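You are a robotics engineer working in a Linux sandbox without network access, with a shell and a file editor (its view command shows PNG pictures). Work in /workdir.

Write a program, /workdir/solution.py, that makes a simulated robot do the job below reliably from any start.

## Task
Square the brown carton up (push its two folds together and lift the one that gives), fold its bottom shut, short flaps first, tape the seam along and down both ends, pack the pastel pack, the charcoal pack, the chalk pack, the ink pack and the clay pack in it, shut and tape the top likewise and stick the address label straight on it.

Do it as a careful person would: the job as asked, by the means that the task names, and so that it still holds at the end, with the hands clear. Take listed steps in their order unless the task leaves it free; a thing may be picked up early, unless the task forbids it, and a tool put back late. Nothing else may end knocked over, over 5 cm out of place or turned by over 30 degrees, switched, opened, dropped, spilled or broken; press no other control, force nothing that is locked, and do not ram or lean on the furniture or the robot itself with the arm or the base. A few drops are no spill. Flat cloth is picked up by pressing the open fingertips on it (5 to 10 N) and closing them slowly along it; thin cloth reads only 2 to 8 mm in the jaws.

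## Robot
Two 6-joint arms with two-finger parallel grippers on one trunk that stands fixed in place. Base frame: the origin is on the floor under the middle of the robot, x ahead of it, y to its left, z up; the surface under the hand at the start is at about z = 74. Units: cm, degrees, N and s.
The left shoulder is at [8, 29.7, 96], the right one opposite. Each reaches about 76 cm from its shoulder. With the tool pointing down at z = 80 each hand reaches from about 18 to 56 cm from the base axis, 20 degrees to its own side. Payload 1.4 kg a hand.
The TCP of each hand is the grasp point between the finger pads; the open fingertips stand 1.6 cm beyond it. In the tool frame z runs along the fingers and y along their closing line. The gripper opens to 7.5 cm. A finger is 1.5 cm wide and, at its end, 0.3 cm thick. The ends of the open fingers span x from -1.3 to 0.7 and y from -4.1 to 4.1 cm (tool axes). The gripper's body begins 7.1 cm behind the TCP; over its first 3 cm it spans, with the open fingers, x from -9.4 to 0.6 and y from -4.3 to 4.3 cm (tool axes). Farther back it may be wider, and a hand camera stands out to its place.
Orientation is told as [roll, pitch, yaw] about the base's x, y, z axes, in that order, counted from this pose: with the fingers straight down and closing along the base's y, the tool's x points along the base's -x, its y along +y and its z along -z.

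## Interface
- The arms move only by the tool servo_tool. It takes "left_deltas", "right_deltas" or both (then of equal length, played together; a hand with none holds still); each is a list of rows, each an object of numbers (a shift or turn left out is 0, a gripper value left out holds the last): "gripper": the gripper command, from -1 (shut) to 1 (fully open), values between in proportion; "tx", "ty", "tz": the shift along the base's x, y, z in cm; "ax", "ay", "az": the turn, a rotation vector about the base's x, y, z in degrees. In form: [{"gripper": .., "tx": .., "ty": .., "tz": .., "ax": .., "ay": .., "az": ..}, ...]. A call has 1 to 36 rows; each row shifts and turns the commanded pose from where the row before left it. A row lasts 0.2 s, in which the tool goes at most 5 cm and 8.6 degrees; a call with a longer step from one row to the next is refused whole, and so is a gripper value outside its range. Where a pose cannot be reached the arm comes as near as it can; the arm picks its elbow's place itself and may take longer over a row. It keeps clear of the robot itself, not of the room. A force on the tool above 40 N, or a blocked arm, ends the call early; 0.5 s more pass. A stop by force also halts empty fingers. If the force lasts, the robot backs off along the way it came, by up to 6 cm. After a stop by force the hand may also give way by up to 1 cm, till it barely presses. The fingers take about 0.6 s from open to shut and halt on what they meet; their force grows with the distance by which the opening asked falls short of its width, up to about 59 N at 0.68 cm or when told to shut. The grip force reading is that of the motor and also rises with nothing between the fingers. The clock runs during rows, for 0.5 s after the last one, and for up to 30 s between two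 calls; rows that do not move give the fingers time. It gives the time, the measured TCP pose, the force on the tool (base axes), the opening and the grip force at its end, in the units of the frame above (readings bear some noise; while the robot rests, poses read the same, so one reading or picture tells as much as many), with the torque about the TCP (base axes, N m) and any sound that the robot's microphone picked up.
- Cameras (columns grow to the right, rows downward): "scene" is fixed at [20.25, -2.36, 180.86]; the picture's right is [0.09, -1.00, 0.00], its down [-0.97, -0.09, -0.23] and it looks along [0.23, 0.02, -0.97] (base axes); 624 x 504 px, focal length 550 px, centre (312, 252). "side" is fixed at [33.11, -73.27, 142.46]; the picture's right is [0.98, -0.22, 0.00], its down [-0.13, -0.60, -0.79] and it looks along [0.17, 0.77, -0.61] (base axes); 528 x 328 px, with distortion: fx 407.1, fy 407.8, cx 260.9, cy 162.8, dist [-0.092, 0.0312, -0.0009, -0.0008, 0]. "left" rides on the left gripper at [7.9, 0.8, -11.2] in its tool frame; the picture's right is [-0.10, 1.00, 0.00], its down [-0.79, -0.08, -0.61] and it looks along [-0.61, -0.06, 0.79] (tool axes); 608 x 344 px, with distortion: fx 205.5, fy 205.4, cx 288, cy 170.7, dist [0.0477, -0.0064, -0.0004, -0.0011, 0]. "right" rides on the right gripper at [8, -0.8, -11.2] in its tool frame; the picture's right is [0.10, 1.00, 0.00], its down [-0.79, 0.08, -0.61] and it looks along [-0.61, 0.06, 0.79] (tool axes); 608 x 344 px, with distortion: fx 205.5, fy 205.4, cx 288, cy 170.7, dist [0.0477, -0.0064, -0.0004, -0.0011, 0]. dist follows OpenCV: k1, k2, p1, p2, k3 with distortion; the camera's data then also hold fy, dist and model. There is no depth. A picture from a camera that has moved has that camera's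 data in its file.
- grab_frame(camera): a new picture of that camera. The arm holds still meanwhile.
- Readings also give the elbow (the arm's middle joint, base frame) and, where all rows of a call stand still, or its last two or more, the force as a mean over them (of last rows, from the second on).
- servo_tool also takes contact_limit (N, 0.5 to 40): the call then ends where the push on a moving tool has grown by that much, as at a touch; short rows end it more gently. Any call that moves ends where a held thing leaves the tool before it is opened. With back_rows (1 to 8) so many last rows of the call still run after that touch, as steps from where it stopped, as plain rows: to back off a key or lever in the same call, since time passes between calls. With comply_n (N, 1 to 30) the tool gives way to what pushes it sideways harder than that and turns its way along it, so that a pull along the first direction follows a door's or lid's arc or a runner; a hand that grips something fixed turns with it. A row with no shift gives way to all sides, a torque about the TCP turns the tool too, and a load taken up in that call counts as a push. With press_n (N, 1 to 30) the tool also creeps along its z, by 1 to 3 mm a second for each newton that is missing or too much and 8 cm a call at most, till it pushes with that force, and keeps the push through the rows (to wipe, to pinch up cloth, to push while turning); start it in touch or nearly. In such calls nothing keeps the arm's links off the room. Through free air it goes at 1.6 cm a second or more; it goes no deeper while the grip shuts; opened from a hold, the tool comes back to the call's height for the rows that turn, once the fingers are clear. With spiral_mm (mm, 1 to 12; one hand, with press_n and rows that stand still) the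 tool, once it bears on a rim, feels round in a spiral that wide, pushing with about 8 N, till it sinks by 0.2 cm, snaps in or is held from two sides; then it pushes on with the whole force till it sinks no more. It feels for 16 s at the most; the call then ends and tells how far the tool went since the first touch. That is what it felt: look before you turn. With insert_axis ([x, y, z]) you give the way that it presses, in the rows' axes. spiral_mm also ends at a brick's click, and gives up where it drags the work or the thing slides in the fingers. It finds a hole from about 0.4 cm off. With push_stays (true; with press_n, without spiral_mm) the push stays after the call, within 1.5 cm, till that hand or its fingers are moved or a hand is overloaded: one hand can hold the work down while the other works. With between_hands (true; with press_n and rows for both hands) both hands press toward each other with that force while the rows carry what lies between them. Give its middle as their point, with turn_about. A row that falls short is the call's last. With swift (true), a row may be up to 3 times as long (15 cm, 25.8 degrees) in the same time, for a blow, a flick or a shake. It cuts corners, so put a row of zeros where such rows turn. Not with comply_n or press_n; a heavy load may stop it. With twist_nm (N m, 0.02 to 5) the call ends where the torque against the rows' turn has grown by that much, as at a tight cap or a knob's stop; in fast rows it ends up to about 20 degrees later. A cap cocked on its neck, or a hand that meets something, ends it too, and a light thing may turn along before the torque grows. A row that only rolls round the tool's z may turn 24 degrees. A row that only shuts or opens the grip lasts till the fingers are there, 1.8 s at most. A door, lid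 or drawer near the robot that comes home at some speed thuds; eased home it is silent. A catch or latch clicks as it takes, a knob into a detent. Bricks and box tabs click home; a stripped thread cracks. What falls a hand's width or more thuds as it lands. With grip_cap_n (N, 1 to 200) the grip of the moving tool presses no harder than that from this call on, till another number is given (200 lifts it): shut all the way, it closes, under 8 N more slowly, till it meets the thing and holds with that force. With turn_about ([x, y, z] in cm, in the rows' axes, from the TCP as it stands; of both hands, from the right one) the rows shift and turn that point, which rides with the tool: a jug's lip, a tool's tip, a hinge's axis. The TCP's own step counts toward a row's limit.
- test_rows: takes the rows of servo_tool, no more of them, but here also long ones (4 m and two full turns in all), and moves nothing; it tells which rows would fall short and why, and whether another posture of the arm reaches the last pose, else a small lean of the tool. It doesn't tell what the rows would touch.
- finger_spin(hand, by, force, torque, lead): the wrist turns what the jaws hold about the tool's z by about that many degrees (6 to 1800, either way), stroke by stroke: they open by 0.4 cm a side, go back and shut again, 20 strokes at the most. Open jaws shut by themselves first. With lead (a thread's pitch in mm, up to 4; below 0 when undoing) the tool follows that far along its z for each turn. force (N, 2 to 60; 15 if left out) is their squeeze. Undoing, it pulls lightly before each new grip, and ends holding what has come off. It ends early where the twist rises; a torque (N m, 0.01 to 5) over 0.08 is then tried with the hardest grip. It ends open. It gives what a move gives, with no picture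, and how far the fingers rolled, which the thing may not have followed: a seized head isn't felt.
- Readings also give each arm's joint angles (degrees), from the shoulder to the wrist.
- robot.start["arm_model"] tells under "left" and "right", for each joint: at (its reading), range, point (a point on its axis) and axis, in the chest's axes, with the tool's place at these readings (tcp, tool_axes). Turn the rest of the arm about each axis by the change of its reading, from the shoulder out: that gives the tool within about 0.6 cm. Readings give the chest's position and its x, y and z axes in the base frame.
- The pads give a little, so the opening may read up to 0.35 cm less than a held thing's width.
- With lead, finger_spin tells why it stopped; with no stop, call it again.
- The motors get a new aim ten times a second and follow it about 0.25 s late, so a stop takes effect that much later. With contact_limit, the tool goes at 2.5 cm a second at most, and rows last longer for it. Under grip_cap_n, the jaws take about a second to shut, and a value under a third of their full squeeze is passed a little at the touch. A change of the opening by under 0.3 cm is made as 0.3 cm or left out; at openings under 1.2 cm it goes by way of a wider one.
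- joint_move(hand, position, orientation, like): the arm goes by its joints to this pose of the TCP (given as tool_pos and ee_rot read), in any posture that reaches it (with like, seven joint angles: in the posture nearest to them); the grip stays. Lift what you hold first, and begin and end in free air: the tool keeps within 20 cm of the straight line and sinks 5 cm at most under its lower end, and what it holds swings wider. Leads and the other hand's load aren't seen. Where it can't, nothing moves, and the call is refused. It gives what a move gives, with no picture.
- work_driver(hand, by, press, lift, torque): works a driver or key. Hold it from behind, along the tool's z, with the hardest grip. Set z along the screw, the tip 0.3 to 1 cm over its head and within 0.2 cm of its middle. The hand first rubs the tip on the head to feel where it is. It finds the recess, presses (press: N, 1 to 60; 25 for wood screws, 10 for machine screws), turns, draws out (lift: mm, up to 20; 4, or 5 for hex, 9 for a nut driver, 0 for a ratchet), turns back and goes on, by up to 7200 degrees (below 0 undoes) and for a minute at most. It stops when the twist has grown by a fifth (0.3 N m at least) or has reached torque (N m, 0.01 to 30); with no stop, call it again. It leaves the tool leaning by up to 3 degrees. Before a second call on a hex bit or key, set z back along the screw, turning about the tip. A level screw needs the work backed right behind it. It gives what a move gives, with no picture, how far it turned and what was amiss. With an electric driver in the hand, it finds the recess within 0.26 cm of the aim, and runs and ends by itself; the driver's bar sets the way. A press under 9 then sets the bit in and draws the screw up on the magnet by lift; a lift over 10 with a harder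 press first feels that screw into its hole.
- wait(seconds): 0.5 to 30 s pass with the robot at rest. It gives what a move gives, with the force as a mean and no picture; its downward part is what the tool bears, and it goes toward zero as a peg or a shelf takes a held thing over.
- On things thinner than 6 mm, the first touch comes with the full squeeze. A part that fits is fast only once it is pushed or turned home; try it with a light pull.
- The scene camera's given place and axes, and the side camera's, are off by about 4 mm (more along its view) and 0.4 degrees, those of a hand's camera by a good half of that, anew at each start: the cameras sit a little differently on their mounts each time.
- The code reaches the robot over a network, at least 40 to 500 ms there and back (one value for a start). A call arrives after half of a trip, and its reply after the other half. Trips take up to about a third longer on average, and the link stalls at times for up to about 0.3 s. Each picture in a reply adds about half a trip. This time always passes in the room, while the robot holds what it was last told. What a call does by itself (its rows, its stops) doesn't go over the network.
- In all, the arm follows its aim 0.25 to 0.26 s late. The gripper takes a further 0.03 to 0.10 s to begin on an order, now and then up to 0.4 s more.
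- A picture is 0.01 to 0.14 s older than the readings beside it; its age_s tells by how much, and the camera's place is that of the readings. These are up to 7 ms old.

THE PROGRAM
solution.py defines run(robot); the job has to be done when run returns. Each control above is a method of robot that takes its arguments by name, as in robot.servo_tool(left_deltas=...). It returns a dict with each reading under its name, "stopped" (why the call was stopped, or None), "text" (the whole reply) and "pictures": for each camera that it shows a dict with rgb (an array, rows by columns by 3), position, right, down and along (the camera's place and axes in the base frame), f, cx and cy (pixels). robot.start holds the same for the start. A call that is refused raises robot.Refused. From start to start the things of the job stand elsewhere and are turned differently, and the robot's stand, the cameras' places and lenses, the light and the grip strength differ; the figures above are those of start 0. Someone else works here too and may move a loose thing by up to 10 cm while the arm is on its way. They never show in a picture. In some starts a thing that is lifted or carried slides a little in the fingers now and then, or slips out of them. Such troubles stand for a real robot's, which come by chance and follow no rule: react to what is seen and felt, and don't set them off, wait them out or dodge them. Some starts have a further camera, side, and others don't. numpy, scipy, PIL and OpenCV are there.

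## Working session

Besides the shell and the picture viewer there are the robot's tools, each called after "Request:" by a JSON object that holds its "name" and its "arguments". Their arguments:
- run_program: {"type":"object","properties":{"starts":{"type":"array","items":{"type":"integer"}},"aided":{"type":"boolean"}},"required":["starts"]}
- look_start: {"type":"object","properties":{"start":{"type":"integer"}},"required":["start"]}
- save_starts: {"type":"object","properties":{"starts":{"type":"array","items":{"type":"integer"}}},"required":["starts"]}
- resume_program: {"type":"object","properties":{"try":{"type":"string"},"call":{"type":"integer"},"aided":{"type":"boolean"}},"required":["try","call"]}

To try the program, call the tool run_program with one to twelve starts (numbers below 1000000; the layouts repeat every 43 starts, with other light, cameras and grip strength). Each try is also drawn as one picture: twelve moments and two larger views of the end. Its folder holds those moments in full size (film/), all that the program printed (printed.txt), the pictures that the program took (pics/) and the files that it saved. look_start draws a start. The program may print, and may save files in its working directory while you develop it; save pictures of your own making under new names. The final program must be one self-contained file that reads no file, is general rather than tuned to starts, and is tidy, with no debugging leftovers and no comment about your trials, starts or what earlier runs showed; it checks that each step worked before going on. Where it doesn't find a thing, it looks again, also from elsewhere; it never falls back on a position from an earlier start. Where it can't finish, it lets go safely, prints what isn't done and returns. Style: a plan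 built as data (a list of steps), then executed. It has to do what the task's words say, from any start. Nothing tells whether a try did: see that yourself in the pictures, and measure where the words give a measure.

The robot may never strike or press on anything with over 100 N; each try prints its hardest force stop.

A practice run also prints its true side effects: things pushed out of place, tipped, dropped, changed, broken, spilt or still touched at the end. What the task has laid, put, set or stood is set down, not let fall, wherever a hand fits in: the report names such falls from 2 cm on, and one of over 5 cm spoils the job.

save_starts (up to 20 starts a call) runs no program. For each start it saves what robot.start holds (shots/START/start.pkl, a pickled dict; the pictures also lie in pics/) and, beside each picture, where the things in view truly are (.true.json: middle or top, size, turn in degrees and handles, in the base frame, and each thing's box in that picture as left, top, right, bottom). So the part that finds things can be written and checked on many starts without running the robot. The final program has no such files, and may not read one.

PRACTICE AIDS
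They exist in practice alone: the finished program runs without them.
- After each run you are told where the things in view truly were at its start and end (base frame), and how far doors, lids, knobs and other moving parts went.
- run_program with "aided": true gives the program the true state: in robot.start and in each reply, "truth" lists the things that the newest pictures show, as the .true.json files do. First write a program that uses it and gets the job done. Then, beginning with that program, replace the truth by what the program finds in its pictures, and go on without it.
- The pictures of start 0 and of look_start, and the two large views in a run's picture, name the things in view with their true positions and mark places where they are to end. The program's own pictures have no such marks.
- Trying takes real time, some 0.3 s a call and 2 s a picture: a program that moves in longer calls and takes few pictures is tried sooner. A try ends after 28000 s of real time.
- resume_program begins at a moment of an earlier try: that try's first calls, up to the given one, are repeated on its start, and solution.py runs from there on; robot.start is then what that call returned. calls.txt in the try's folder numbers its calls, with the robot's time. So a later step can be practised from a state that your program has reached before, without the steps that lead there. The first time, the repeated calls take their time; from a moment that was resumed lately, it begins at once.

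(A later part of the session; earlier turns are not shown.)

```bash
cd /workdir && cat parts/p4*.py parts/p5*.py
```

```text
# ---------------------------------------------------------------- looking round

TIP = vec(0, 0, 1.6)
PARKED = {"left": (vec(11, 11, 99), turn(Z, -80) @ DOWN), "right": (vec(11, -47, 99), turn(Z, -80) @ DOWN)}
ASIDE = (vec(30, 28, 97), turn(Z, -40) @ DOWN)
# Joint angles, the same for both arms: high ones to search from, and unlike ones that show how far the joints are off.
LOOKOUTS = np.array([(0, 0, 82, 86, 90, 0), (25, 12, 72, 84, 90, -5), (15, -18, 100, 84, 90, 35)])
POSTURES = np.array([(-7, 41, 75, 75, 38, 0), (8, 17, 103, 34, 62, 67), (43, 24, 84, 55, 72, 89), (55, 25, 92, 68, 117, 41),
                     (20, 7, 117, 46, 91, 37), (34, -4, 134, 25, 113, -20), (29, 12, 112, 65, 95, -75), (21, 31, 77, 61, 91, -35)])
LASTING_ERRORS, PASSING_ERRORS = vec(1.5, 1.5, 1.5, 2.5, 2.5, 2.5, 1.2, 1.2, 0.8), vec(0.25, 0.25, 0.25, 0.6, 0.6, 0.5, 0.1, 0.1, 0.1)


def leaning(towards, lean, roll=0):
    """Tool axes with the fingers leant from straight down towards a heading; unrolled, the camera is underneath."""
    return turn(Z, towards) @ turn(Y, -lean) @ DOWN @ turn(Z, roll)


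def margin(hand, *poses):
    return inverse(hand, *stacked(poses))[1].min()


def footprint(place, size, z=TABLE + 1):
    """Points that cover a thing's outline at a height."""
    return on(place, [(x * size[0], y * size[1], 0) for x in np.linspace(-0.5, 0.5, 5) for y in (-0.5, 0, 0.5)], z)


class Job(Rig):
    """The robot with what it knows of the things."""

    def __init__(self, robot):
        super().__init__(robot)
        self.front, self.work, self.places = None, None, {}
        self.crease, self.flaps, self.grasp, self.anchors = BOTTOM_UP, dict.fromkeys(FLAPS, 0), None, set()
        self.solids["wall"] = block((50, 47, 110), (90, 5, 60))
        self.solids["things"] = block((60, 0, TABLE), (45, 70, 8))

    def picture(self, camera):
        return self.call("grab_frame", camera=camera)["pictures"][camera]

    def view(self, camera="scene"):
        picture = self.picture(camera)
        return View(picture, self, compose(self.pose(camera), undo(self.read_pose(camera))) if camera in SIDE else UNMOVED)

    def views(self, name):
        """Looks at a thing: first as the arms are, then with them out of the way, then from elsewhere."""
        yield self.view()
        self.park(*[hand for hand in SIDE if not len(self.load[hand])])
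        yield self.view()
        if "side" in self.robot.start["pictures"]:
            yield self.view("side")
        hand = "right" if name in ("gun", "label") else "left"
        for q in LOOKOUTS:
            if not len(self.load[hand]) and self.clearance(hand, q) > 2:
                self.travel(hand, forward(hand, q)[:2], hold=2)
                yield self.view(hand)

    def park(self, *hands):
        for hand in hands:
            if norm(self.aim[hand][0] - PARKED[hand][0]) > 3:
                self.travel(hand, PARKED[hand])

    def room(self, hand, poses, width=0, ignore=()):
        """The least joint margin and the least gap of an arm at these poses."""
        q, margins = inverse(hand, *stacked(poses))
        return margins.min(), self.clearance(hand, q, width, ignore, other=False).min() if margins.min() > 0 else 0

    def gap(self, points, *ignore):
        return min(block_distance(solid, points).min() for name, solid in self.solids.items() if not name.startswith(("table", *ignore)))

    def note(self, name, place):
        """Keeps a thing's place, and its bulk as something to keep clear of."""
        self.places[name] = place
        if name in PACKS:
            self.solids[name] = standing(place, PACKS[name][1])
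        elif name == "flat":
            self.solids["carton"] = standing(place, (37.5, 25, 1.2))
        elif name == "tube":
            self.solids["carton"] = standing(place, (23.5, 25, 15.8))
        elif name == "carton":
            self.solids["carton"] = standing(place, (22.8, 15.8, self.crease + LID - TABLE + FLAP * cos(min(self.flaps.values()))))
        elif name == "label":
            self.solids["feeder"] = standing((*on(place, (2.6, 0, 0))[:2], place[2]), (12, 12, LABEL_Z - TABLE))
        elif name == "gun":
            self.solids["gun handle"] = standing((*on(place, (1, 0, 0))[:2], place[2]), (14, 2.4, 4.5))
            for yaw in (0, 60, 120):
                self.solids[f"gun roll {yaw}"] = standing((*on(place, ROLL)[:2], yaw), (9.8, 5.6, 5.6))
            self.solids["gun nose"] = standing((*on(place, (21, -2, 0))[:2], place[2]), (7.5, 5.5, 5.8))

    def forget(self, name):
        self.solids = {key: solid for key, solid in self.solids.items() if not key.startswith(name)}

    def on_table(self, spot):
        return self.front < spot[0] < self.front + 55 and -25 < spot[1] < 55 and all(
            block_distance(self.solids[name], at_height(spot, TABLE + 2)) > -1 for name in ("wall", "board", "carton") if name in self.solids)

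    def seek(self, view, name):
        """Looks for a thing in one picture, and notes it. Tells whether it was seen."""
        if name in PACKS:
            view.blank(*[(centre, rotation, half + 0.8) for key, (centre, rotation, half) in self.solids.items() if key.startswith(("feeder", "gun"))])
            place = find_pack(view, name, self.on_table)
        elif name == "tube":
            place = find_brown(view, tube_shape, self.places[name], 0.5)
        elif name == "carton":
            place = find_brown(view, lambda values: carton_shape(values, self.crease, self.flaps), self.places[name])
        elif name == "label":
            place = find_label(view)
        else:
            place = {"flat": find_flat, "gun": find_gun}[name](view, self.places.get(name))
        dbg(self, "seek", name, place)
        if place is not None:
            self.note(name, place)
        return place is not None

    def find(self, name):
        if not any(self.seek(view, name) for view in self.views(name)):
            raise Failed(f"the {name} is nowhere to be seen")
        return self.places[name]

    def seek_near(self, name):
        """Looks at a pack with the left hand's camera, else from elsewhere. Tells how far it is from where it was."""
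        known = self.places[name]
        place = find_pack(self.view("left"), name, around(known, 15))
        dbg(self, "seek near", name, place)
        if place is None:
            self.find(name)
            return np.inf
        self.note(name, place)
        return norm((place - known)[:2])

    def moved(self, name, by=1.5):
        """Looks again as the arms are, and tells whether a thing is no longer where it was."""
        known = self.places[name]
        return self.seek(self.view(), name) and max(norm((self.places[name] - known)[:2]), abs(self.places[name][2] - known[2]) / 5) > by


class Sighting:
    """A hand camera's picture, which tells how far the outlines of things on the mat lie from where they should."""

    def __init__(self, hand, pose, view):
        self.hand, self.view, self.q = hand, view, inverse(hand, *pose)[0]
        self.mount = compose(undo(pose), (view.origin, view.axes))
        mat, hidden = (view.colours == COLOURS.index("mat")).astype(np.uint8), view.colours == HIDDEN
        mat = cv2.morphologyEx(cv2.morphologyEx(mat, cv2.MORPH_OPEN, np.ones((3, 3))), cv2.MORPH_CLOSE, np.ones((3, 3)))
        hidden[[0, -1]] = hidden[:, [0, -1]] = True
        mat = mat[tuple(distance_transform_edt(hidden, return_indices=True)[1])] > 0
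        self.inside = cv2.GaussianBlur(np.where(mat, distance_transform_edt(mat) - 0.5, 0.5 - distance_transform_edt(~mat)), (0, 0), 1)
        self.free = distance_transform_edt(~hidden)

    def sample(self, image, points, errors):
        """A picture's values at points, for an arm with these errors."""
        self.view.origin, self.view.axes = compose(truly(self.hand, self.q, errors), self.mount)
        return map_coordinates(image, self.view.project(points).T[::-1], order=1, mode="nearest")

    def misses(self, solids, errors):
        """How far inside the mat the solids' outlines lie, in pixels, and how that grows with each error."""
        parts = [corners(solid) for solid in solids]
        points = np.vstack([np.linspace(part[i], part[i ^ bit], int(norm(part[i] - part[i ^ bit]) / 1.2) + 2)[1:-1]
                            for part in parts for i in range(8) for bit in (1, 2, 4) if i & bit])
        points = points[(self.sample(self.free, points, errors) > 3) & (self.view.depth(points) > 3)]
        points = points[self.sample(cv2.distanceTransform(self.view.outline(parts), cv2.DIST_L2, 3), points, errors) < 1.1]
        slopes = [self.sample(self.inside, points, errors + step) - self.sample(self.inside, points, errors - step) for step in np.eye(9) / 10]
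        return self.sample(self.inside, points, errors), 5 * np.array(slopes).T


def fit_errors(sightings, flat, packs):
    """How far an arm's joints and place are off, and the share of the outlines that then fits.

    Each posture has errors of its own besides, from play and sag.
    """
    spread = np.r_[LASTING_ERRORS, np.tile(PASSING_ERRORS, len(sightings))]
    values, pick = np.zeros(len(spread)), np.eye(len(spread)).reshape(-1, 9, len(spread))
    for scale in np.geomspace(12, 1, 16):
        normal, pull, fitting = np.diag(spread ** -2), -values / spread ** 2, []
        for each, mix in zip(sightings, pick[0] + pick[1:]):
            misses, slopes = each.misses(flat + packs * int(scale < 6), mix @ values)
            weighted = (slopes @ mix).T / (1 + (misses / scale) ** 2) ** 2 / (2 * scale) ** 2
            normal, pull = normal + weighted @ slopes @ mix, pull - weighted @ misses
            fitting += list(abs(misses) < 2)
        values += np.linalg.solve(normal, pull)
    return values[:9], sum(fitting) / max(len(fitting), 200)


def calibrate(job, hand):
    """Looks at the things in several postures, and so learns where a hand truly is."""
    sightings = []
    for q in POSTURES:
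        job.travel(hand, forward(hand, q)[:2], width=0, hold=2)
        picture = job.picture(hand)
        sightings.append(Sighting(hand, job.read_pose(hand), View(picture, job)))
    job.park(hand)
    errors, fitting = fit_errors(sightings, flat_panels(job.places["flat"]), [job.solids[name] for name in PACKS])
    dbg(job, "errors", errors, 100 * fitting)
    if job.moved("flat", 0.8) or fitting < 0.35:
        raise Failed(f"the {hand} hand's pictures do not agree with the scene camera's")
    job.errors[hand] = errors
    job.aim[hand] = job.corrected(hand, job.asked[hand])


def choose_work_place(job):
    """The spot where the carton can turn freely, in good reach and with room for the gun's nose at its right end."""
    def cost(spot):
        outline = np.vstack([footprint((*spot, yaw), (22.8, 15.8)) for yaw in (90, 120, TAPING_YAW)])
        nose = on((*spot, TAPING_YAW), [(s, 0, 5) for s in (-14, -17)], TABLE)
        return (norm((spot - (40.5, 0)) * (1, 0.7)) + 4 * max(0, job.front + 9.5 - spot[0])
                + 4 * max(0, 2 - job.gap(outline, "carton", "mount", "gun", *PACKS)) + 4 * max(0, 3 - job.gap(nose, "carton", "gun", *PACKS)))

    return min((vec(x, y) for x in np.arange(39, 44, 0.5) for y in np.arange(-2, 2.6, 0.5)), key=cost)


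def survey(job):
    """Finds the room and all the things."""
    job.park(*SIDE)
    view = job.view()
    job.front, solids = find_room(view)
    job.solids.update(solids)
    for name in [name for name in ("flat", "label", "gun", *PACKS) if not job.seek(view, name)]:
        job.find(name)
    job.forget("things")
    job.places["gun home"], job.work = job.places["gun"], choose_work_place(job)
    dbg(job, "work", job.work, job.front)


# ---------------------------------------------------------------- squaring the carton and standing it up

JAWS, PITCH = 3.5, 15
SHUT_TIP, OUTER_TIP = vec(-0.3, 0, 1.6), vec(-0.3, JAWS / 2, 1.6)
FOLDING_YAW, TAPING_YAW = 105, 153


def fold_axes(hand, yaw, lean, pitch=0):
    """Tool axes for a fold. A hand that would lean towards the robot is pitched forward, to spare its wrist."""
    pitch = max(pitch, max(88 - yaw, 0) * max(lean - 30, 0) / 22)
    return turn(Z, yaw - 90) @ turn(X, -lean * SIDE[hand]) @ turn(Y, -pitch) @ DOWN


def notch(angle):
    """Where a corner of this angle lies between the half open fingers."""
    return vec(-0.3, 0, 1.6 - JAWS / 2 * cos(angle / 2) / sin(angle / 2))


def beside_folds(place, aside, up):
    along, across = axes(place)
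    middle = at_height(place, TABLE + up) + aside * across
    return {hand: placing(SHUT_TIP, middle + 20 * side * along, fold_axes(hand, place[2], 32 * (side > 0))) for hand, side in SIDE.items()}


def reach_folds(job):
    """Sets the shut fingertips on the table beside the two folds. Tells how far from their middle they are."""
    def mark(aside):
        rooms = [job.room(hand, [pose, shifted(pose, 4 * Z)], 0, ("table", "carton"))
                 for hand, pose in beside_folds(job.places["flat"], aside, 0).items()]
        return sum(min(joints, 10) / 3 + 2 * min(gap, 1.2) for joints, gap in rooms) - 0.15 * abs(aside)

    for _ in range(3):
        aside = max(np.arange(-3.5, 3.6, 0.5), key=mark)
        for hand, pose in beside_folds(job.places["flat"], aside, 7).items():
            job.travel(hand, pose, width=0, hold=1)
        if not job.moved("flat"):
            break
    for up, speed in ((2, 1.2), (-0.6, 0.3)):
        job.follow({hand: [shifted(pose, job.aim[hand][0] - job.pose(hand)[0])]
                    for hand, pose in beside_folds(job.places["flat"], aside, up).items()}, speed, hold=1)
    dbg(job, "touch", aside, mark(aside), [job.spot(hand, SHUT_TIP) for hand in SIDE], job.force("left"), job.force("right"))
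    if max(job.spot(hand, SHUT_TIP)[2] for hand in SIDE) > TABLE + 1.5:
        raise Failed("a fingertip found no room beside its fold")
    return aside


class Folds:
    """Pushes the flat carton's folds together between a fingertip of each hand."""

    def __init__(self, job, spot):
        self.job, self.spots, self.yaw = job, {"left": spot, "right": SHUT_TIP}, job.places["flat"][2]
        self.along = axes(job.places["flat"])[0]
        self.left = self.tip("left")
        self.right = at_height(self.left - 37.4 * self.along, self.tip("right")[2] + 0.1)

    def tip(self, hand):
        return self.job.spot(hand, self.spots[hand])

    def squeeze(self, force, lean, tilt=0, down=0):
        """Pushes with the left fold lifted to a tilt, and tells how far apart the fingertips are."""
        left = self.left - 37 * (1 - cos(tilt)) * self.along + 37 * sin(tilt) * Z
        push = force * unit(self.right - left)
        self.job.follow({"left": [bearing("left", self.spots["left"], left, fold_axes("left", self.yaw, lean), push - down * Z)],
                         "right": [self.pusher(-push)]}, speed=1, spin=3, hold=1)
        return norm(self.tip("left") - self.tip("right"))

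    def pusher(self, force):
        return bearing("right", SHUT_TIP, self.right, fold_axes("right", self.yaw, 0), force - Z)

    def buckle(self, lean, down):
        """Pushes ever harder while lifting the left fold. Tells whether it gave."""
        self.job.line("right", self.pusher(3 * self.along), speed=1, hold=1)
        gaps = [self.squeeze(7, lean, down=down)]
        dbg(self.job, "height", self.tip("left")[2] - self.left[2])
        self.left, self.right = self.tip("left"), self.tip("right")
        for force in range(8, 27, 3):
            gaps.append(self.squeeze(force, lean + 25, 18))
            if gaps[-1] < max(gaps) - 1:
                break
        dbg(self.job, "gaps", force, vec(*gaps), "truth")
        return 1 < max(gaps) - gaps[-1] < 3.5

    def lay_down(self, lean):
        self.squeeze(5, lean + 25, 18)
        self.left, self.right = self.left - 2 * self.along, self.right - 2 * self.along
        self.squeeze(4, lean, 1)
        self.left, self.right = self.left + 1.2 * self.along + 0.3 * Z, self.right - 0.8 * self.along
        self.squeeze(0, lean, 1)


def raise_tip(job, height):
    level = job.pose("left")[0][2] + height
    for _ in range(10):
        if level - job.pose("left")[0][2] > 0.07:
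            job.shift("left", Z * min(level - job.pose("left")[0][2] + 0.15, 0.5), hold=1)


def loosen(job, height):
    """Makes the creases give for the first time: a fingertip at this height has to meet the left fold at its very hinge."""
    raise_tip(job, height)
    folds = Folds(job, SHUT_TIP)
    gave = folds.buckle(32, 0 if height else 2)
    folds.lay_down(32)
    return gave


def straddle_fold(job, floor):
    """Brings the left hand's half open fingers over the left fold, the outer one just over the table."""
    tip, yaw = job.spot("left", SHUT_TIP), job.places["flat"][2]
    over, down = (placing(OUTER_TIP, at_height(tip, floor + up), fold_axes("left", yaw, 15)) for up in (3, 0.2))
    job.line("left", shifted(job.aim["left"], 3 * Z), over, width=JAWS, hold=2)
    job.line("left", shifted(down, job.aim["left"][0] - job.pose("left")[0]), speed=0.5, hold=1)
    job.settle("left", down[0], 0.15)
    dbg(job, "straddled", job.spot("left", OUTER_TIP)[2] - floor, "truth")


def wall_way(yaw, angle):
    return cos(angle) * axes((0, 0, yaw))[0] + sin(angle) * Z


def lying_spot(job):
    return vec(min(job.work[0], job.front + 22.5), job.work[1], TABLE)


def on_corner(foot, yaw, angle, seat, push=None):
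    """The left hand's aim with the lifted fold between its fingers, and its force; the right fold is at the foot."""
    corner = foot + 15.3 * wall_way(yaw, 0) + 22.2 * wall_way(yaw, angle)
    force = min(12, 0.15 * norm(foot - corner) / sin(angle)) * unit(foot - corner) if push is None else push * wall_way(yaw, angle + 90)
    force, share = force - seat * wall_way(yaw, angle), min(1, (angle - 35) / 45)
    rotation = fold_axes("left", yaw, min(60, 90 - angle / 2), PITCH * share)
    return bearing("left", (1 - share) * OUTER_TIP + share * notch(angle), corner, rotation, force), force


def open_up(job, aside):
    """Opens the buckled carton while sliding it to the work place. Tells where its right fold then is."""
    start, first = at_height(job.spot("right", SHUT_TIP), TABLE + 0.6), job.places["flat"][2]
    end = lying_spot(job) + vec(aside, -4, 0.6)
    for angle, share, lean, seat, push in ((50, 0.2, 4, 1, None), (65, 0.6, 15, 1, None), (80, 1, 28, 1, None), (88, 1, 30, 3, 1.5)):
        foot, yaw = start + share * (end - start), first + share * (90 - first)
        aim, force = on_corner(foot, yaw, angle, seat, push)
        pusher = bearing("right", SHUT_TIP, foot, fold_axes("right", yaw, lean), (0.7 - force @ wall_way(yaw, 0)) * wall_way(yaw, 0) - 0.7 * Z)
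        job.follow({"left": [aim], "right": [pusher]}, speed=1.5, spin=3)
        dbg(job, "opening", angle, job.spot("right", SHUT_TIP) - foot, "truth")
    foot = at_height(job.spot("right", SHUT_TIP), TABLE + 0.5)
    job.shift("right", 5 * Z - 6 * Y, speed=2)
    job.solids["carton"] = standing((foot[0] - aside, foot[1] + HALF_SHORT, 90), (16.5, 25, 22.8))
    job.park("right")
    return foot


def set_creases(job, foot):
    """Pushes the carton past square and onto a long side, and holds it there till its creases have set. It springs back to square."""
    def on_top(angle, force):
        point = foot + 15.3 * (sin(angle) * Z + (0.7 * cos(angle) - 0.7) * Y)
        return bearing("left", OUTER_TIP, point, fold_axes("left", 90, 5 + angle / 2, PITCH), -force * Z)

    job.line("left", *[on_corner(foot, 90, angle, 3, 1.5)[0] for angle in (105, 120, 132)], speed=2, spin=4)
    dbg(job, "leant", job.spot("left", notch(132)) - foot, "truth")
    job.line("left", on_top(45, 6), speed=1.2, spin=4)
    job.wait(20)
    height = job.spot("left", OUTER_TIP)[2] - TABLE
    dbg(job, "bent", job.spot("left", OUTER_TIP) - foot, "truth")
    job.line("left", on_top(60, 2), on_top(75, 0), on_top(90, 0), shifted(on_top(90, 0), 5 * Z), speed=1.5, hold=2)
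    job.note("tube", vec(lying_spot(job)[0], foot[1] - 2, 90))
    if abs(height - 11.3) > 2:
        raise Failed("the carton got away while its creases were bent")


def square(job):
    for height in (0, 0.3, 0.45):
        job.find("flat")
        aside = reach_folds(job)
        floor = job.spot("left", SHUT_TIP)[2]
        if loosen(job, height):
            straddle_fold(job, floor)
            folds = Folds(job, OUTER_TIP)
            if folds.buckle(15, 0):
                set_creases(job, open_up(job, aside))
                job.find("tube")
                return
            folds.lay_down(15)
        job.follow({hand: [shifted(job.aim[hand], 7 * Z)] for hand in SIDE})
    raise Failed("neither fold gave")


def flap_pinch(centre, yaw, tipped, lead, depth=5):
    """The pose that holds the upper flap of the lying carton when that is tipped up by an angle."""
    body = turn(Z, yaw - 90) @ turn(Y, tipped)
    flap = body @ turn(Y, lead)
    return placing(TIP, centre + body @ vec(-4.7, 2.5, 7.5) - (FLAP - depth) * flap[:, 0], flap @ turn(Z, -48) @ frame(X, Y))


def stand_up(job):
    """Takes the carton by a bottom flap and stands it on its top flaps."""
    def entering(depth, lead, up):
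        point, rotation = flap_pinch(centre, yaw, 0, 0, depth)
        return placing(TIP, point + rotation @ TIP + up * Z, turn(axes(place)[0], lead) @ rotation)

    job.park("right")
    for _ in range(3):
        place = job.places["tube"]
        centre, yaw = at_height(place, TABLE + HALF_SHORT + 0.1) + 2 * HALF_SHORT * cos(place[3]) * axes(place)[0], place[2]
        job.travel("left", entering(-3, 25, 2), width=OPEN, hold=1)
        if not job.moved("tube", 2):
            break
    job.line("left", entering(4.5, 20, 0.7), speed=1.5, hold=1)
    job.grip("left", 0, grip_cap_n=200)
    dbg(job, "pinched", job.width("left"), "truth")
    if not 0.1 < job.width("left") < 1:
        raise Failed("the fingers missed the flap")
    path = []
    for tipped in range(10, 91, 8):
        share = np.interp(tipped, (16, 70), (0, 1))
        at = at_height(centre + share * (at_height(job.work, 0) - centre), TABLE + 2.5 + 12.5 * sin(tipped) + HALF_SHORT * cos(tipped))
        path.append(flap_pinch(at, yaw + share * (FOLDING_YAW - yaw), tipped, np.interp(tipped, (10, 45, 90), (15, 5, 10)), 4.5))
    job.line("left", *path, speed=2.5, spin=5, hold=2)
    dbg(job, "hung", "truth")
    stood = at_height(job.work, 86.4)
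    job.line("left", flap_pinch(stood + 0.2 * Z, FOLDING_YAW, 90, 4, 4.5), flap_pinch(stood, FOLDING_YAW, 90, 0, 4.5), speed=1, spin=3, hold=1)
    job.grip("left", 3.75)
    job.line("left", flap_pinch(stood, FOLDING_YAW, 90, 0, -2.5), speed=2, hold=1)
    job.note("carton", vec(*job.work, FOLDING_YAW))
    job.find("carton")
```

```bash
cd /workdir && cat parts/p7*.py parts/p8*.py parts/p9*.py
```

```text
# ---------------------------------------------------------------- the tape gun; a grasp is the hand's pose in the gun's axes

PLAIN = (vec(1.5, 0, -0.8), DOWN)
REVERSED = (vec(5, 0, -0.8), turn(Y, -25) @ np.diag([1.0, -1.0, -1.0]))
GUN_BALLS = np.array([(*ROLL, 5.5), (23.3, -3, 1.3, 1.8), (23.3, -3, -1.3, 1.8), (19.5, 0, 0, 2.7)] + [(x, 0, 0, 1.5) for x in (-5, -2, 1, 4)])


def gun_grip(place, grasp, up=0):
    return compose((at_height(place, GUN_Z + up), turn(Z, place[2])), grasp)


def in_hand(grasp, points):
    return (points - grasp[0]) @ grasp[1]


def carrying(pose, grasp, weight=4.5, force=0 * Z):
    """The aim that makes up for the gun's weight and pushes its roller with a force."""
    loads = ((GUN_WEIGHT_AT, weight * Z), (ROLLER, force))
    q = sum(inverse("right", *pushing("right", pose, in_hand(grasp, spot), load))[0] for spot, load in loads) - inverse("right", *pose)[0]
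    return forward("right", np.clip(q, JOINT_LOW + 1, JOINT_HIGH - 1))[:2]


def take_gun(job, grasp):
    job.find("gun")
    for _ in range(3):
        known = job.places["gun"]
        job.travel("right", gun_grip(known, grasp, 6), width=6, hold=2)
        if not job.seek(job.view("right"), "gun"):
            job.seek(job.view(), "gun")
        if norm((job.places["gun"] - known)[:2]) < 2.5:
            break
    over, pose = (gun_grip(job.places["gun"], grasp, up) for up in (4, 0))
    if margin("right", over, pose) < 0:
        over, pose = (gun_grip((*job.places["gun"][:2], known[2]), grasp, up) for up in (4, 0))
    job.line("right", over, hold=1)
    job.settle("right", over[0], 0.3, 1)
    job.shift("right", -4 * Z, speed=1.5, hold=1)
    job.settle("right", pose[0], 0.25)
    job.grip("right", 0, grip_cap_n=200)
    dbg(job, "gun taken", job.width("right"), "truth")
    if not 1.7 < job.width("right") < 2.7:
        raise Failed("the fingers missed the gun's handle")
    job.forget("gun")
    job.grasp, job.load["right"] = grasp, np.c_[in_hand(grasp, GUN_BALLS[:, :3]), GUN_BALLS[:, 3]]
    job.line("right", *[carrying(shifted(pose, up * Z), grasp) for up in (2.5, 7)], speed=1.5)
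    dbg(job, "lifted", "gun")


def put_gun(job, place):
    job.travel("right", carrying(gun_grip(place, job.grasp, 7), job.grasp))
    job.line("right", carrying(gun_grip(place, job.grasp, 2.5), job.grasp), speed=1.5)
    job.line("right", gun_grip(place, job.grasp, 0.2), speed=0.6, hold=1)
    job.grip("right", 6)
    job.load["right"] = NO_LOAD
    job.note("gun", place)
    job.line("right", gun_grip(place, job.grasp, 7))


def choose_gun_place(job):
    """A place beside the work where the gun lies turned so far that the hand can take it either way round."""
    def cost(place):
        centres = on(place, GUN_BALLS[:, :3], GUN_Z)
        gap = min((block_distance(job.solids[name], centres) - GUN_BALLS[:, 3]).min() for name in ("cloth", "feeder"))
        gap = min(gap, (norm(centres[:, :2] - job.work) - GUN_BALLS[:, 3]).min() - 16, centres[0, 0] - job.front - 4, place[0] - job.front,
                  *[(block_distance(solid, centres) - GUN_BALLS[:, 3]).min() - 2.5 for solid in (job.solids["carton"], lying)])
        return 0.1 * norm((place - job.places["gun home"]) * (1, 1, 0.3)) + 3 * max(0, 3 - gap)

    def strain(place):
        rooms = [job.room("right", [gun_grip(place, grasp, up) for up in (0, 8)], 6, ("table", "gun")) for grasp in (PLAIN, REVERSED)]
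        return sum(0.5 * max(0, 14 - joints) + 3 * max(0, 1.5 - gap) for joints, gap in rooms)

    best, least, lying = None, np.inf, block(lying_spot(job) - 6 * Y, (12.5, 12, 16))
    places = [vec(x, y, yaw) for x in range(20, 54, 2) for y in range(-52, -24, 2) for yaw in range(25, 95, 7)]
    for value, place in sorted(((cost(place), place) for place in places), key=lambda item: item[0]):
        if value < least and value + strain(place) < least:
            best, least = place, value + strain(place)
    dbg(job, "gun place", best, least, cost(best))
    return best


def turn_gun(job):
    """Lays the gun so that the hand can take it the way that taping needs."""
    job.places["gun rest"] = choose_gun_place(job)
    take_gun(job, PLAIN)
    put_gun(job, job.places["gun rest"])


def return_gun(job):
    home = job.places["gun home"]
    take_gun(job, PLAIN)
    put_gun(job, home)
    job.park("right")
    error = job.find("gun") - home
    if norm(error[:2]) > 3 or abs(wrap(error[2])) > 15:
        raise Failed("the gun is not back at its place")


def seam_pose(job, up, s=8.2):
    along = axes(job.places["carton"])[0]
    return placing(FACE, at_height(job.places["carton"], job.crease + LID + up) + s * along, frame(-sin(40) * along - cos(40) * Z, along))


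def hold_seam(job):
    """Presses both long flaps flat with the open fingers of the left hand."""
    for _ in range(3):
        job.travel("left", seam_pose(job, 8), width=OPEN, hold=1)
        if not job.moved("carton"):
            break
    job.line("left", seam_pose(job, 4.5), hold=1)
    job.settle("left", seam_pose(job, 4.5)[0])
    for up, force, width in ((3, 6, OPEN), (2, 10, 6), (1, 13, 4.5), (0, 18, 4)):
        job.line("left", pushing("left", seam_pose(job, up), FACE, -force * Z), width=width, speed=1)
    dbg(job, "seam", job.spot("left", FACE)[2] - job.crease - LID, "truth")
    if abs(job.spot("left", FACE)[2] - job.crease - LID) > 2:
        raise Failed("the long flaps would not lie flat")
    job.flaps = dict.fromkeys(FLAPS, 90)
    job.note("carton", job.places["carton"])
    job.moved("carton")


class Roller:
    """Guides the gun's roller in the plane of the seam: s along it from the carton's middle, up from the lid."""

    def __init__(self, job):
        self.job, self.aside = job, 0
        self.origin = at_height(job.places["carton"], job.crease + LID)
        self.along, self.across = axes(job.places["carton"])

    def aim(self, s, up, tilt, ahead=0, lift=0):
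        point = self.origin + s * self.along + up * Z + self.aside * self.across
        gun = placing(ROLLER, point, frame(-self.across, -cos(tilt) * self.along - sin(tilt) * Z))
        return carrying(compose(gun, REVERSED), REVERSED, 2.5, ahead * self.along + lift * Z)

    def go(self, *steps, speed=0.8):
        """Goes through steps of (s, up, the gun's tilt, force ahead, force up), and tells where the roller is."""
        self.job.line("right", *[self.aim(*step) for step in steps], speed=speed, spin=4)
        at = self.job.spot("right", in_hand(REVERSED, ROLLER)) - self.origin
        self.aside = np.clip(self.aside - 0.5 * at @ self.across, -2.5, 2.5)
        dbg(self.job, "roller", vec(*steps[-1]), vec(at @ self.along, at[2], at @ self.across), "roller")
        return at @ self.along, at[2]


def tape_up_first_end(job, roller):
    job.travel("right", roller.aim(-17.5, -2.5, 70), hold=2)
    low = -8.7 - roller.go((-17, -2.5, 70))[1]
    wall, up = roller.go((-16, low, 70), (-12.6, low, 70, 3), (-12.6, low, 70, 7))
    for height in np.arange(up + 2, 5, 1.2):
        s, up = roller.go((wall, height, 70, 5 if up < -2.5 else 3.5, 3))
        if s > wall + 1:
            break
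    roller.go((wall + 2.2, 1.2, 68, 0, -1), (wall + 2.2, 1.2, 68, 0, -5))
    for s in np.linspace(wall + 2.2, -4.5, 4)[1:]:
        roller.go((s, 1.2, 66, 0.5, -5))


def anchor_pose(job, up, aside=2.5):
    return placing(TIP, on(job.places["carton"], (-3, -aside, 0.4 + up), job.crease + LID), leaning(268, 62, -60))


def tape_down_second_end(job, roller):
    job.line("left", seam_pose(job, 0.3), seam_pose(job, 3, 10), seam_pose(job, 4, 15), speed=1.5)
    job.shift("left", vec(3, 14, 0))
    for s in (-1, 2.5, 6):
        roller.go((s, 1.2, 60 - 2 * s, 0.5, -5))
    job.travel("left", anchor_pose(job, 3), width=0, hold=1)
    job.settle("left", anchor_pose(job, 3)[0], 0.3, 1)
    job.line("left", anchor_pose(job, 0), pushing("left", anchor_pose(job, 0), TIP, -18 * Z), speed=0.9)
    edge, level = roller.go((7, 1.2, 38, 0, -5))
    for goal in np.arange(7.8, 17, 0.8):
        s, up = roller.go((goal, 1.2, 38, 0, -5))
        if up < level - 1:
            break
        edge = s
    roller.go((edge + 1.6, 1.2, 38))
    roller.go((edge + 0.9, 0, 38, -4), (edge + 0.9, 0, 38, -10))
    for up in (-2, -4, -5.5):
        roller.go((edge + 0.9, up, 38, -10))
    roller.go((edge + 0.9, -5.5, 55, -7))
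    roller.go((edge + 2.5, -5, 57))
    job.line("left", anchor_pose(job, 0), anchor_pose(job, 3, 6), speed=2)
    job.travel("left", ASIDE)
    roller.go((edge + 3, 4, 50), (edge - 3, 8, 45), speed=2)


def tape(job):
    take_gun(job, REVERSED)
    job.find("carton")
    hold_seam(job)
    roller = Roller(job)
    tape_up_first_end(job, roller)
    tape_down_second_end(job, roller)
    put_gun(job, job.places["gun rest"])
    place, view = job.find("carton"), job.view()
    lanes = [[footprint((*on(place, (s, 0, 0))[:2], place[2]), (4, 2), job.crease + LID)] for s in (-8, -4, 0, 4, 8)]
    shares = [view.share(lane, "orange") for lane in lanes]
    dbg(job, "tape", vec(*[share for share, _ in shares]), "truth")
    if any(share < 0.6 and count > 20 for share, count in shares):
        raise Failed("the tape does not cover the seam")


# ---------------------------------------------------------------- the packs

PAD = vec(-0.3, 0, 0.9)
# Two stacks in the middle, clear of the short flaps' swing: how far across, the height of what is beneath, and the turn.
BERTHS = {"pastel": (3.7, 74.8, 0), "charcoal": (-3.7, 74.8, 0), "chalk": (-3.7, 77, 0), "ink": (3.7, 77.2, 0), "clay": (-3, 79.8, 90)}


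def pack_pose(top, yaw, pitch=0, roll=0):
    return placing(PAD, top - Z, turn(Z, yaw) @ turn(X, roll) @ turn(Y, -pitch) @ DOWN)


def pack_opening(name):
    return min(PACKS[name][1][1] + 2.6, OPEN)


def pack_grasp(job, name, place):
    """The most upright (yaw, pitch, roll) with which the left hand can take a pack, if there is one."""
    top = at_height(place, TABLE + PACKS[name][1][2])
    grasps = [(place[2] + flip, pitch, roll) for pitch in (0, 5, -5, 10, -10, 15, -15) for roll in (0, 5, -5, 10, -10) for flip in (0, 180)]
    for grasp in sorted(grasps, key=lambda g: abs(g[1]) + 2 * abs(g[2])):
        pose = pack_pose(top, *grasp)
        joints, gap = job.room("left", [pose, backed(pose, 5)], pack_opening(name), (name, "table"))
        if joints > 4 and gap > 0.4:
            return grasp
    return None


def drag(job, name):
    """Draws a pack, with a fingertip on its top, to where it can be taken and is out of the way."""
    place, size = job.places[name], PACKS[name][1]
    goals = []
    for x in np.arange(job.front + 7, 60, 2):
        for y in range(-6, 44, 2):
            way = [footprint(place + f * vec(x - place[0], y - place[1], 0), size) for f in np.linspace(0.3, 1, 6)]
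            if 24 < norm(vec(x, y) - arm_base("left")[:2]) < 47 and norm(way[-1][:, :2] - job.work).min() > 16:
                cost = norm(place[:2] - (x, y)) + 8 * max(0, 3.5 - job.gap(way[-1], name))
                goals.append((cost + 12 * max(0, 1 - job.gap(np.vstack(way), name)), x, y))
    top, outward = at_height(place, TABLE + size[2]), heading(at_height(place, 0) - arm_base("left"))

    def free(pose):
        joints, gap = job.room("left", [pose, shifted(pose, 3 * Z)], 0, (name,))
        return joints > 5 and gap > 0.4

    holds = [placing(TIP, top - inward * turn(Z, outward) @ X, leaning(outward + aside, lean, roll)) for inward in (0, 1.2)
             for lean in (10, 20, 30, 40, 47, 54, 60, 66) for aside in (0, 30, -30, 70) for roll in (0, 90, -90)]
    holds = [pose for pose in holds if free(pose)]
    for _, x, y in sorted(goals)[:80] if holds else ():
        way = vec(x - place[0], y - place[1], 0)
        start = next((pose for pose in holds if free(shifted(pose, way))), None)
        if start and pack_grasp(job, name, place + way):
            job.travel("left", shifted(start, 3 * Z), width=0, hold=1)
            if job.seek_near(name) > 1.5:
                return
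            start = shifted(start, (job.places[name] - place) * (1, 1, 0) - 0.3 * unit(way))
            end = shifted(start, way + unit(way))
            job.settle("left", start[0] + 3 * Z, 0.3, 1)
            job.line("left", start, pushing("left", start, TIP, -5 * Z), speed=0.6)
            job.line("left", *[pushing("left", pose, TIP, 2 * unit(way) - 5 * Z) for pose in (start, end)], speed=1.5, hold=1)
            job.line("left", end, shifted(end, 4 * Z), speed=1.5)
            dbg(job, "dragged", name, place, way, np.degrees(np.arccos(-start[1][2, 2])))
            job.note(name, place + way)
            job.seek_near(name)
            return
    raise Failed(f"the {name} pack cannot be drawn near")


def clear_work_place(job):
    for name in PACKS:
        for _ in range(3):
            if norm(footprint(job.places[name], PACKS[name][1])[:, :2] - job.work).min() < 12.5:
                drag(job, name)


def seize(job, name):
    """Takes a pack from the table, having looked at it from close by."""
    size, pose = PACKS[name][1], None
    for _ in range(8):
        grasp = pack_grasp(job, name, job.places[name])
        if grasp is None:
            pose = drag(job, name)
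            continue
        looked, pose = pose, pack_pose(at_height(job.places[name], TABLE + size[2]), *grasp)
        if looked and norm(looked[0] - pose[0]) < 1.5 and norm(turn_between(looked[1], pose[1])) < 20:
            break
        job.travel("left", backed(pose, 4.5), width=pack_opening(name), hold=2)
        job.seek_near(name)
    else:
        raise Failed(f"the {name} pack cannot be reached")
    over = backed(pose, 2.8)
    job.line("left", shifted(over, job.aim["left"][0] - job.pose("left")[0]), speed=1.5, hold=1)
    job.settle("left", over[0], 0.2)
    job.shift("left", pose[0] - over[0], speed=0.6, hold=1)
    job.settle("left", pose[0], 0.35, 1)
    job.grip("left", 0, grip_cap_n=12)
    if abs(job.width("left") - size[1]) > 0.5:
        raise Failed(f"the fingers missed the {name} pack")
    place = find_pack(job.view("left"), name, around(job.places[name], 6))
    point, rotation = job.pose("left")
    offset = 0 if place is None else (at_height(place, point[2]) - point - rotation @ PAD) @ unit(rotation[:, 0] * (1, 1, 0))
    dbg(job, "seized", name, grasp, job.width("left"), offset, "pack")
    job.forget(name)
    job.load["left"] = np.array([(x * size[0], 0, size[2] / 2, 2.8) for x in (-0.25, 0.25)])
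    job.line("left", backed(job.aim["left"], 5), speed=2)
    return np.clip(offset, -1, 1)


def reachable(pose):
    """The pose, tipped away from the left shoulder as far as the arm needs to reach it."""
    axis = np.cross(pose[0] - arm_base("left"), Z)
    tipped = [placing(PAD, pose[0] + pose[1] @ PAD, turn(axis, angle) @ pose[1]) for angle in range(0, 40, 2)]
    return next((option for option in tipped if margin("left", option) > 3), tipped[-1])


def stow(job, name, offset):
    """Lowers the pack in the hand to its berth. The hand's body goes in first, then its camera."""
    size, (aside, floor, twist) = PACKS[name][1], BERTHS[name]
    top, roll = floor + size[2], 0 if twist else 10 * np.sign(aside)

    def pose(s, b, z, rolled=0):
        place = job.places["carton"]
        along, across = axes(place)
        return reachable(pack_pose(at_height(place, z) + s * along + b * across, place[2] + twist - 180, 0, rolled))

    entry, s = ((0, aside), 0) if twist else ((1.5, 0.3 * aside), np.clip(-offset, -0.8, 0.4))
    for _ in range(3):
        job.travel("left", pose(*entry, 94.5 + size[2]), hold=1)
        if not job.moved("carton"):
            break
    job.line("left", pose(*entry, 91), pose(*entry, 86.5), speed=2, hold=1)
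    job.settle("left", pose(*entry, 86.5)[0], 0.3, 1)
    lag = (job.aim["left"][0] - job.pose("left")[0]) * (1, 1, 0)
    way = [] if twist else [pose(*entry, 84.2), pose(-0.8, entry[1], 83.6), pose(s, aside, max(82, top + 1.3), roll)]
    way.append(pose(s, aside, top + 1.2, roll))
    job.line("left", *[shifted(step, lag) for step in way], speed=1.2, spin=5, hold=1)
    job.settle("left", way[-1][0], 0.3, 1)
    job.shift("left", -1.5 * Z, speed=0.7, hold=1)
    high = job.pose("left")[0][2] - way[-1][0][2] + 1.2
    dbg(job, "stowed", name, high, job.force("left"), "pack")
    if high < 1.8:
        job.grip("left", size[1] + 0.9)
        job.load["left"] = NO_LOAD
    out = backed((job.pose("left")[0], way[-1][1]), 3.2)
    job.line("left", out, *([] if twist else [pose(-0.3, entry[1], max(84, top + 3.5))]), pose(*entry, 87), pose(*entry, 97), speed=2)
    if high >= 1.8:
        raise Failed("the hand did not get down into the carton")


def pack(job, name):
    job.find(name)
    job.find("carton")
    stow(job, name, seize(job, name))
    job.travel("left", ASIDE)
    carton = job.find("carton")
    place = find_pack(job.view(), name, around(carton, 9), BERTHS[name][1])
    dbg(job, "berth", name, None if place is None else (at_height(place, 0) - at_height(carton, 0)) @ np.array(axes(carton)).T, "pack")
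    job.places[name] = place


# ---------------------------------------------------------------- the label

LABEL_YAW, LABEL_ASIDE = 80, -2.8


def label_pose(edge, yaw, depth, pitch, skew):
    """The pose that holds a label so deep from the middle of its near edge, with the hand skewed in the label's plane."""
    ahead = turn(Z, yaw) @ X
    rotation = frame(cos(pitch) * ahead - sin(pitch) * Z, -Z) @ turn(Z, 90) @ turn(Y, skew)
    return placing(0.8 * Z, edge + (depth - 0.8) * ahead, rotation)


def take_label(job):
    """Draws the label off its feeder by the end that stands over. Tells the hand's skew."""
    place = job.find("label")
    edge, ahead = on(place, (-LABEL[0] / 2, 0, 0), LABEL_Z), turn(Z, place[2]) @ X
    lid = on(job.places["carton"], (-LABEL[0] / 2, 0, 2), UPRIGHT)

    def mark(skew):
        poses = [label_pose(edge, place[2], depth, 28, skew) for depth in (-2, 1.7)]
        joints, gap = job.room("right", poses, 4.5, ("feeder",))
        return min(joints, margin("right", label_pose(lid, LABEL_YAW, 1.7, 30, skew)), 12) + 3 * min(gap, 2) - 0.1 * abs(skew)

    skew = max(range(-35, 36, 5), key=mark)
    before, at = (label_pose(edge, place[2], depth, 28, skew) for depth in (-2, 1.7))
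    job.travel("right", before, width=4.5, hold=1)
    job.settle("right", before[0])
    job.shift("right", at[0] - before[0], speed=1, hold=1)
    job.settle("right", at[0])
    job.grip("right", 0, grip_cap_n=200)
    job.line("right", shifted(at, 9 * (Z - ahead)), speed=1, hold=1)
    job.load["right"] = np.array([(x, 0, z, 1.5) for x in (-2.5, 2.5) for z in (3, 7, 10)])
    dbg(job, "label taken", skew, mark(skew), job.width("right"), "label")
    return skew


def stick_label(job):
    skew = take_label(job)
    place, top = job.find("carton"), UPRIGHT + LID
    along, across = axes(place)
    centre = at_height(place, top) + LABEL_ASIDE * across

    def held(s, up):
        return label_pose(centre + s * along + up * Z, place[2], 1.7, 30, skew)

    def finger(s, up, b=0):
        return placing(TIP, centre + s * along + b * across + up * Z, leaning(-60, 40))

    def press(s, b=0):
        job.line("left", finger(s, 1.5, b), speed=1.5)
        job.line("left", finger(s, 0, b), pushing("left", finger(s, 0, b), TIP, -8 * Z), speed=1, hold=3)

    job.travel("right", held(-3.5, 10), hold=1)
    job.settle("right", held(-3.5, 10)[0])
    job.line("right", held(-3.5, 6.5), held(-5.2, 3.5), held(-5.7, 1.2), speed=1, hold=1)
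    job.settle("right", held(-5.7, 1.2)[0], 0.3, 1)
    job.load["right"] = NO_LOAD
    dbg(job, "label down", "label")
    job.travel("left", finger(4, 4), width=0, hold=1)
    press(4)
    job.line("right", held(-5.7, 1.8), width=1.6, hold=3)
    job.line("right", held(-8.5, 2.2), speed=0.6)
    job.line("right", held(-12.5, 3), held(-16, 6), speed=1.5)
    job.line("left", finger(4, 2))
    for s, b in ((1.3, 0), (-1.3, 0), (-4, 0)):
        press(s, b)
        job.line("left", finger(s, 2, b))
    job.line("left", finger(-4, 8))
    job.park(*SIDE)
    dbg(job, "label stuck", find_label(job.view(), top, place), "label")


# ---------------------------------------------------------------- the plan

PLAN = [
    ("look round", survey),
    *[(f"learn where the {hand} hand is", calibrate, hand) for hand in SIDE],
    ("clear the work place", clear_work_place),
    ("lay the gun ready", turn_gun),
    ("square the carton up", square),
    ("stand it bottom up", stand_up),
    *[(f"fold the bottom's {hand} short flap", fold_short, hand) for hand in ("right", "left")],
    *[(f"fold the bottom's {name} long flap", fold_long, name) for name in ("far", "near")],
    ("turn the bottom to the gun", steer, TAPING_YAW),
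    ("tape the bottom", tape),
    ("turn the carton back", steer, 90),
    ("turn it over", turn_over),
    *[(f"pack the {name} pack", pack, name) for name in PACKS],
    *[(f"fold the top's {hand} short flap", fold_short, hand) for hand in ("right", "left")],
    *[(f"fold the top's {name} long flap", fold_long, name) for name in ("far", "near")],
    ("turn the top to the gun", steer, TAPING_YAW),
    ("tape the top", tape),
    ("turn the top to the label", steer, LABEL_YAW),
    ("stick the label on", stick_label),
    ("put the gun back", return_gun),
]
```

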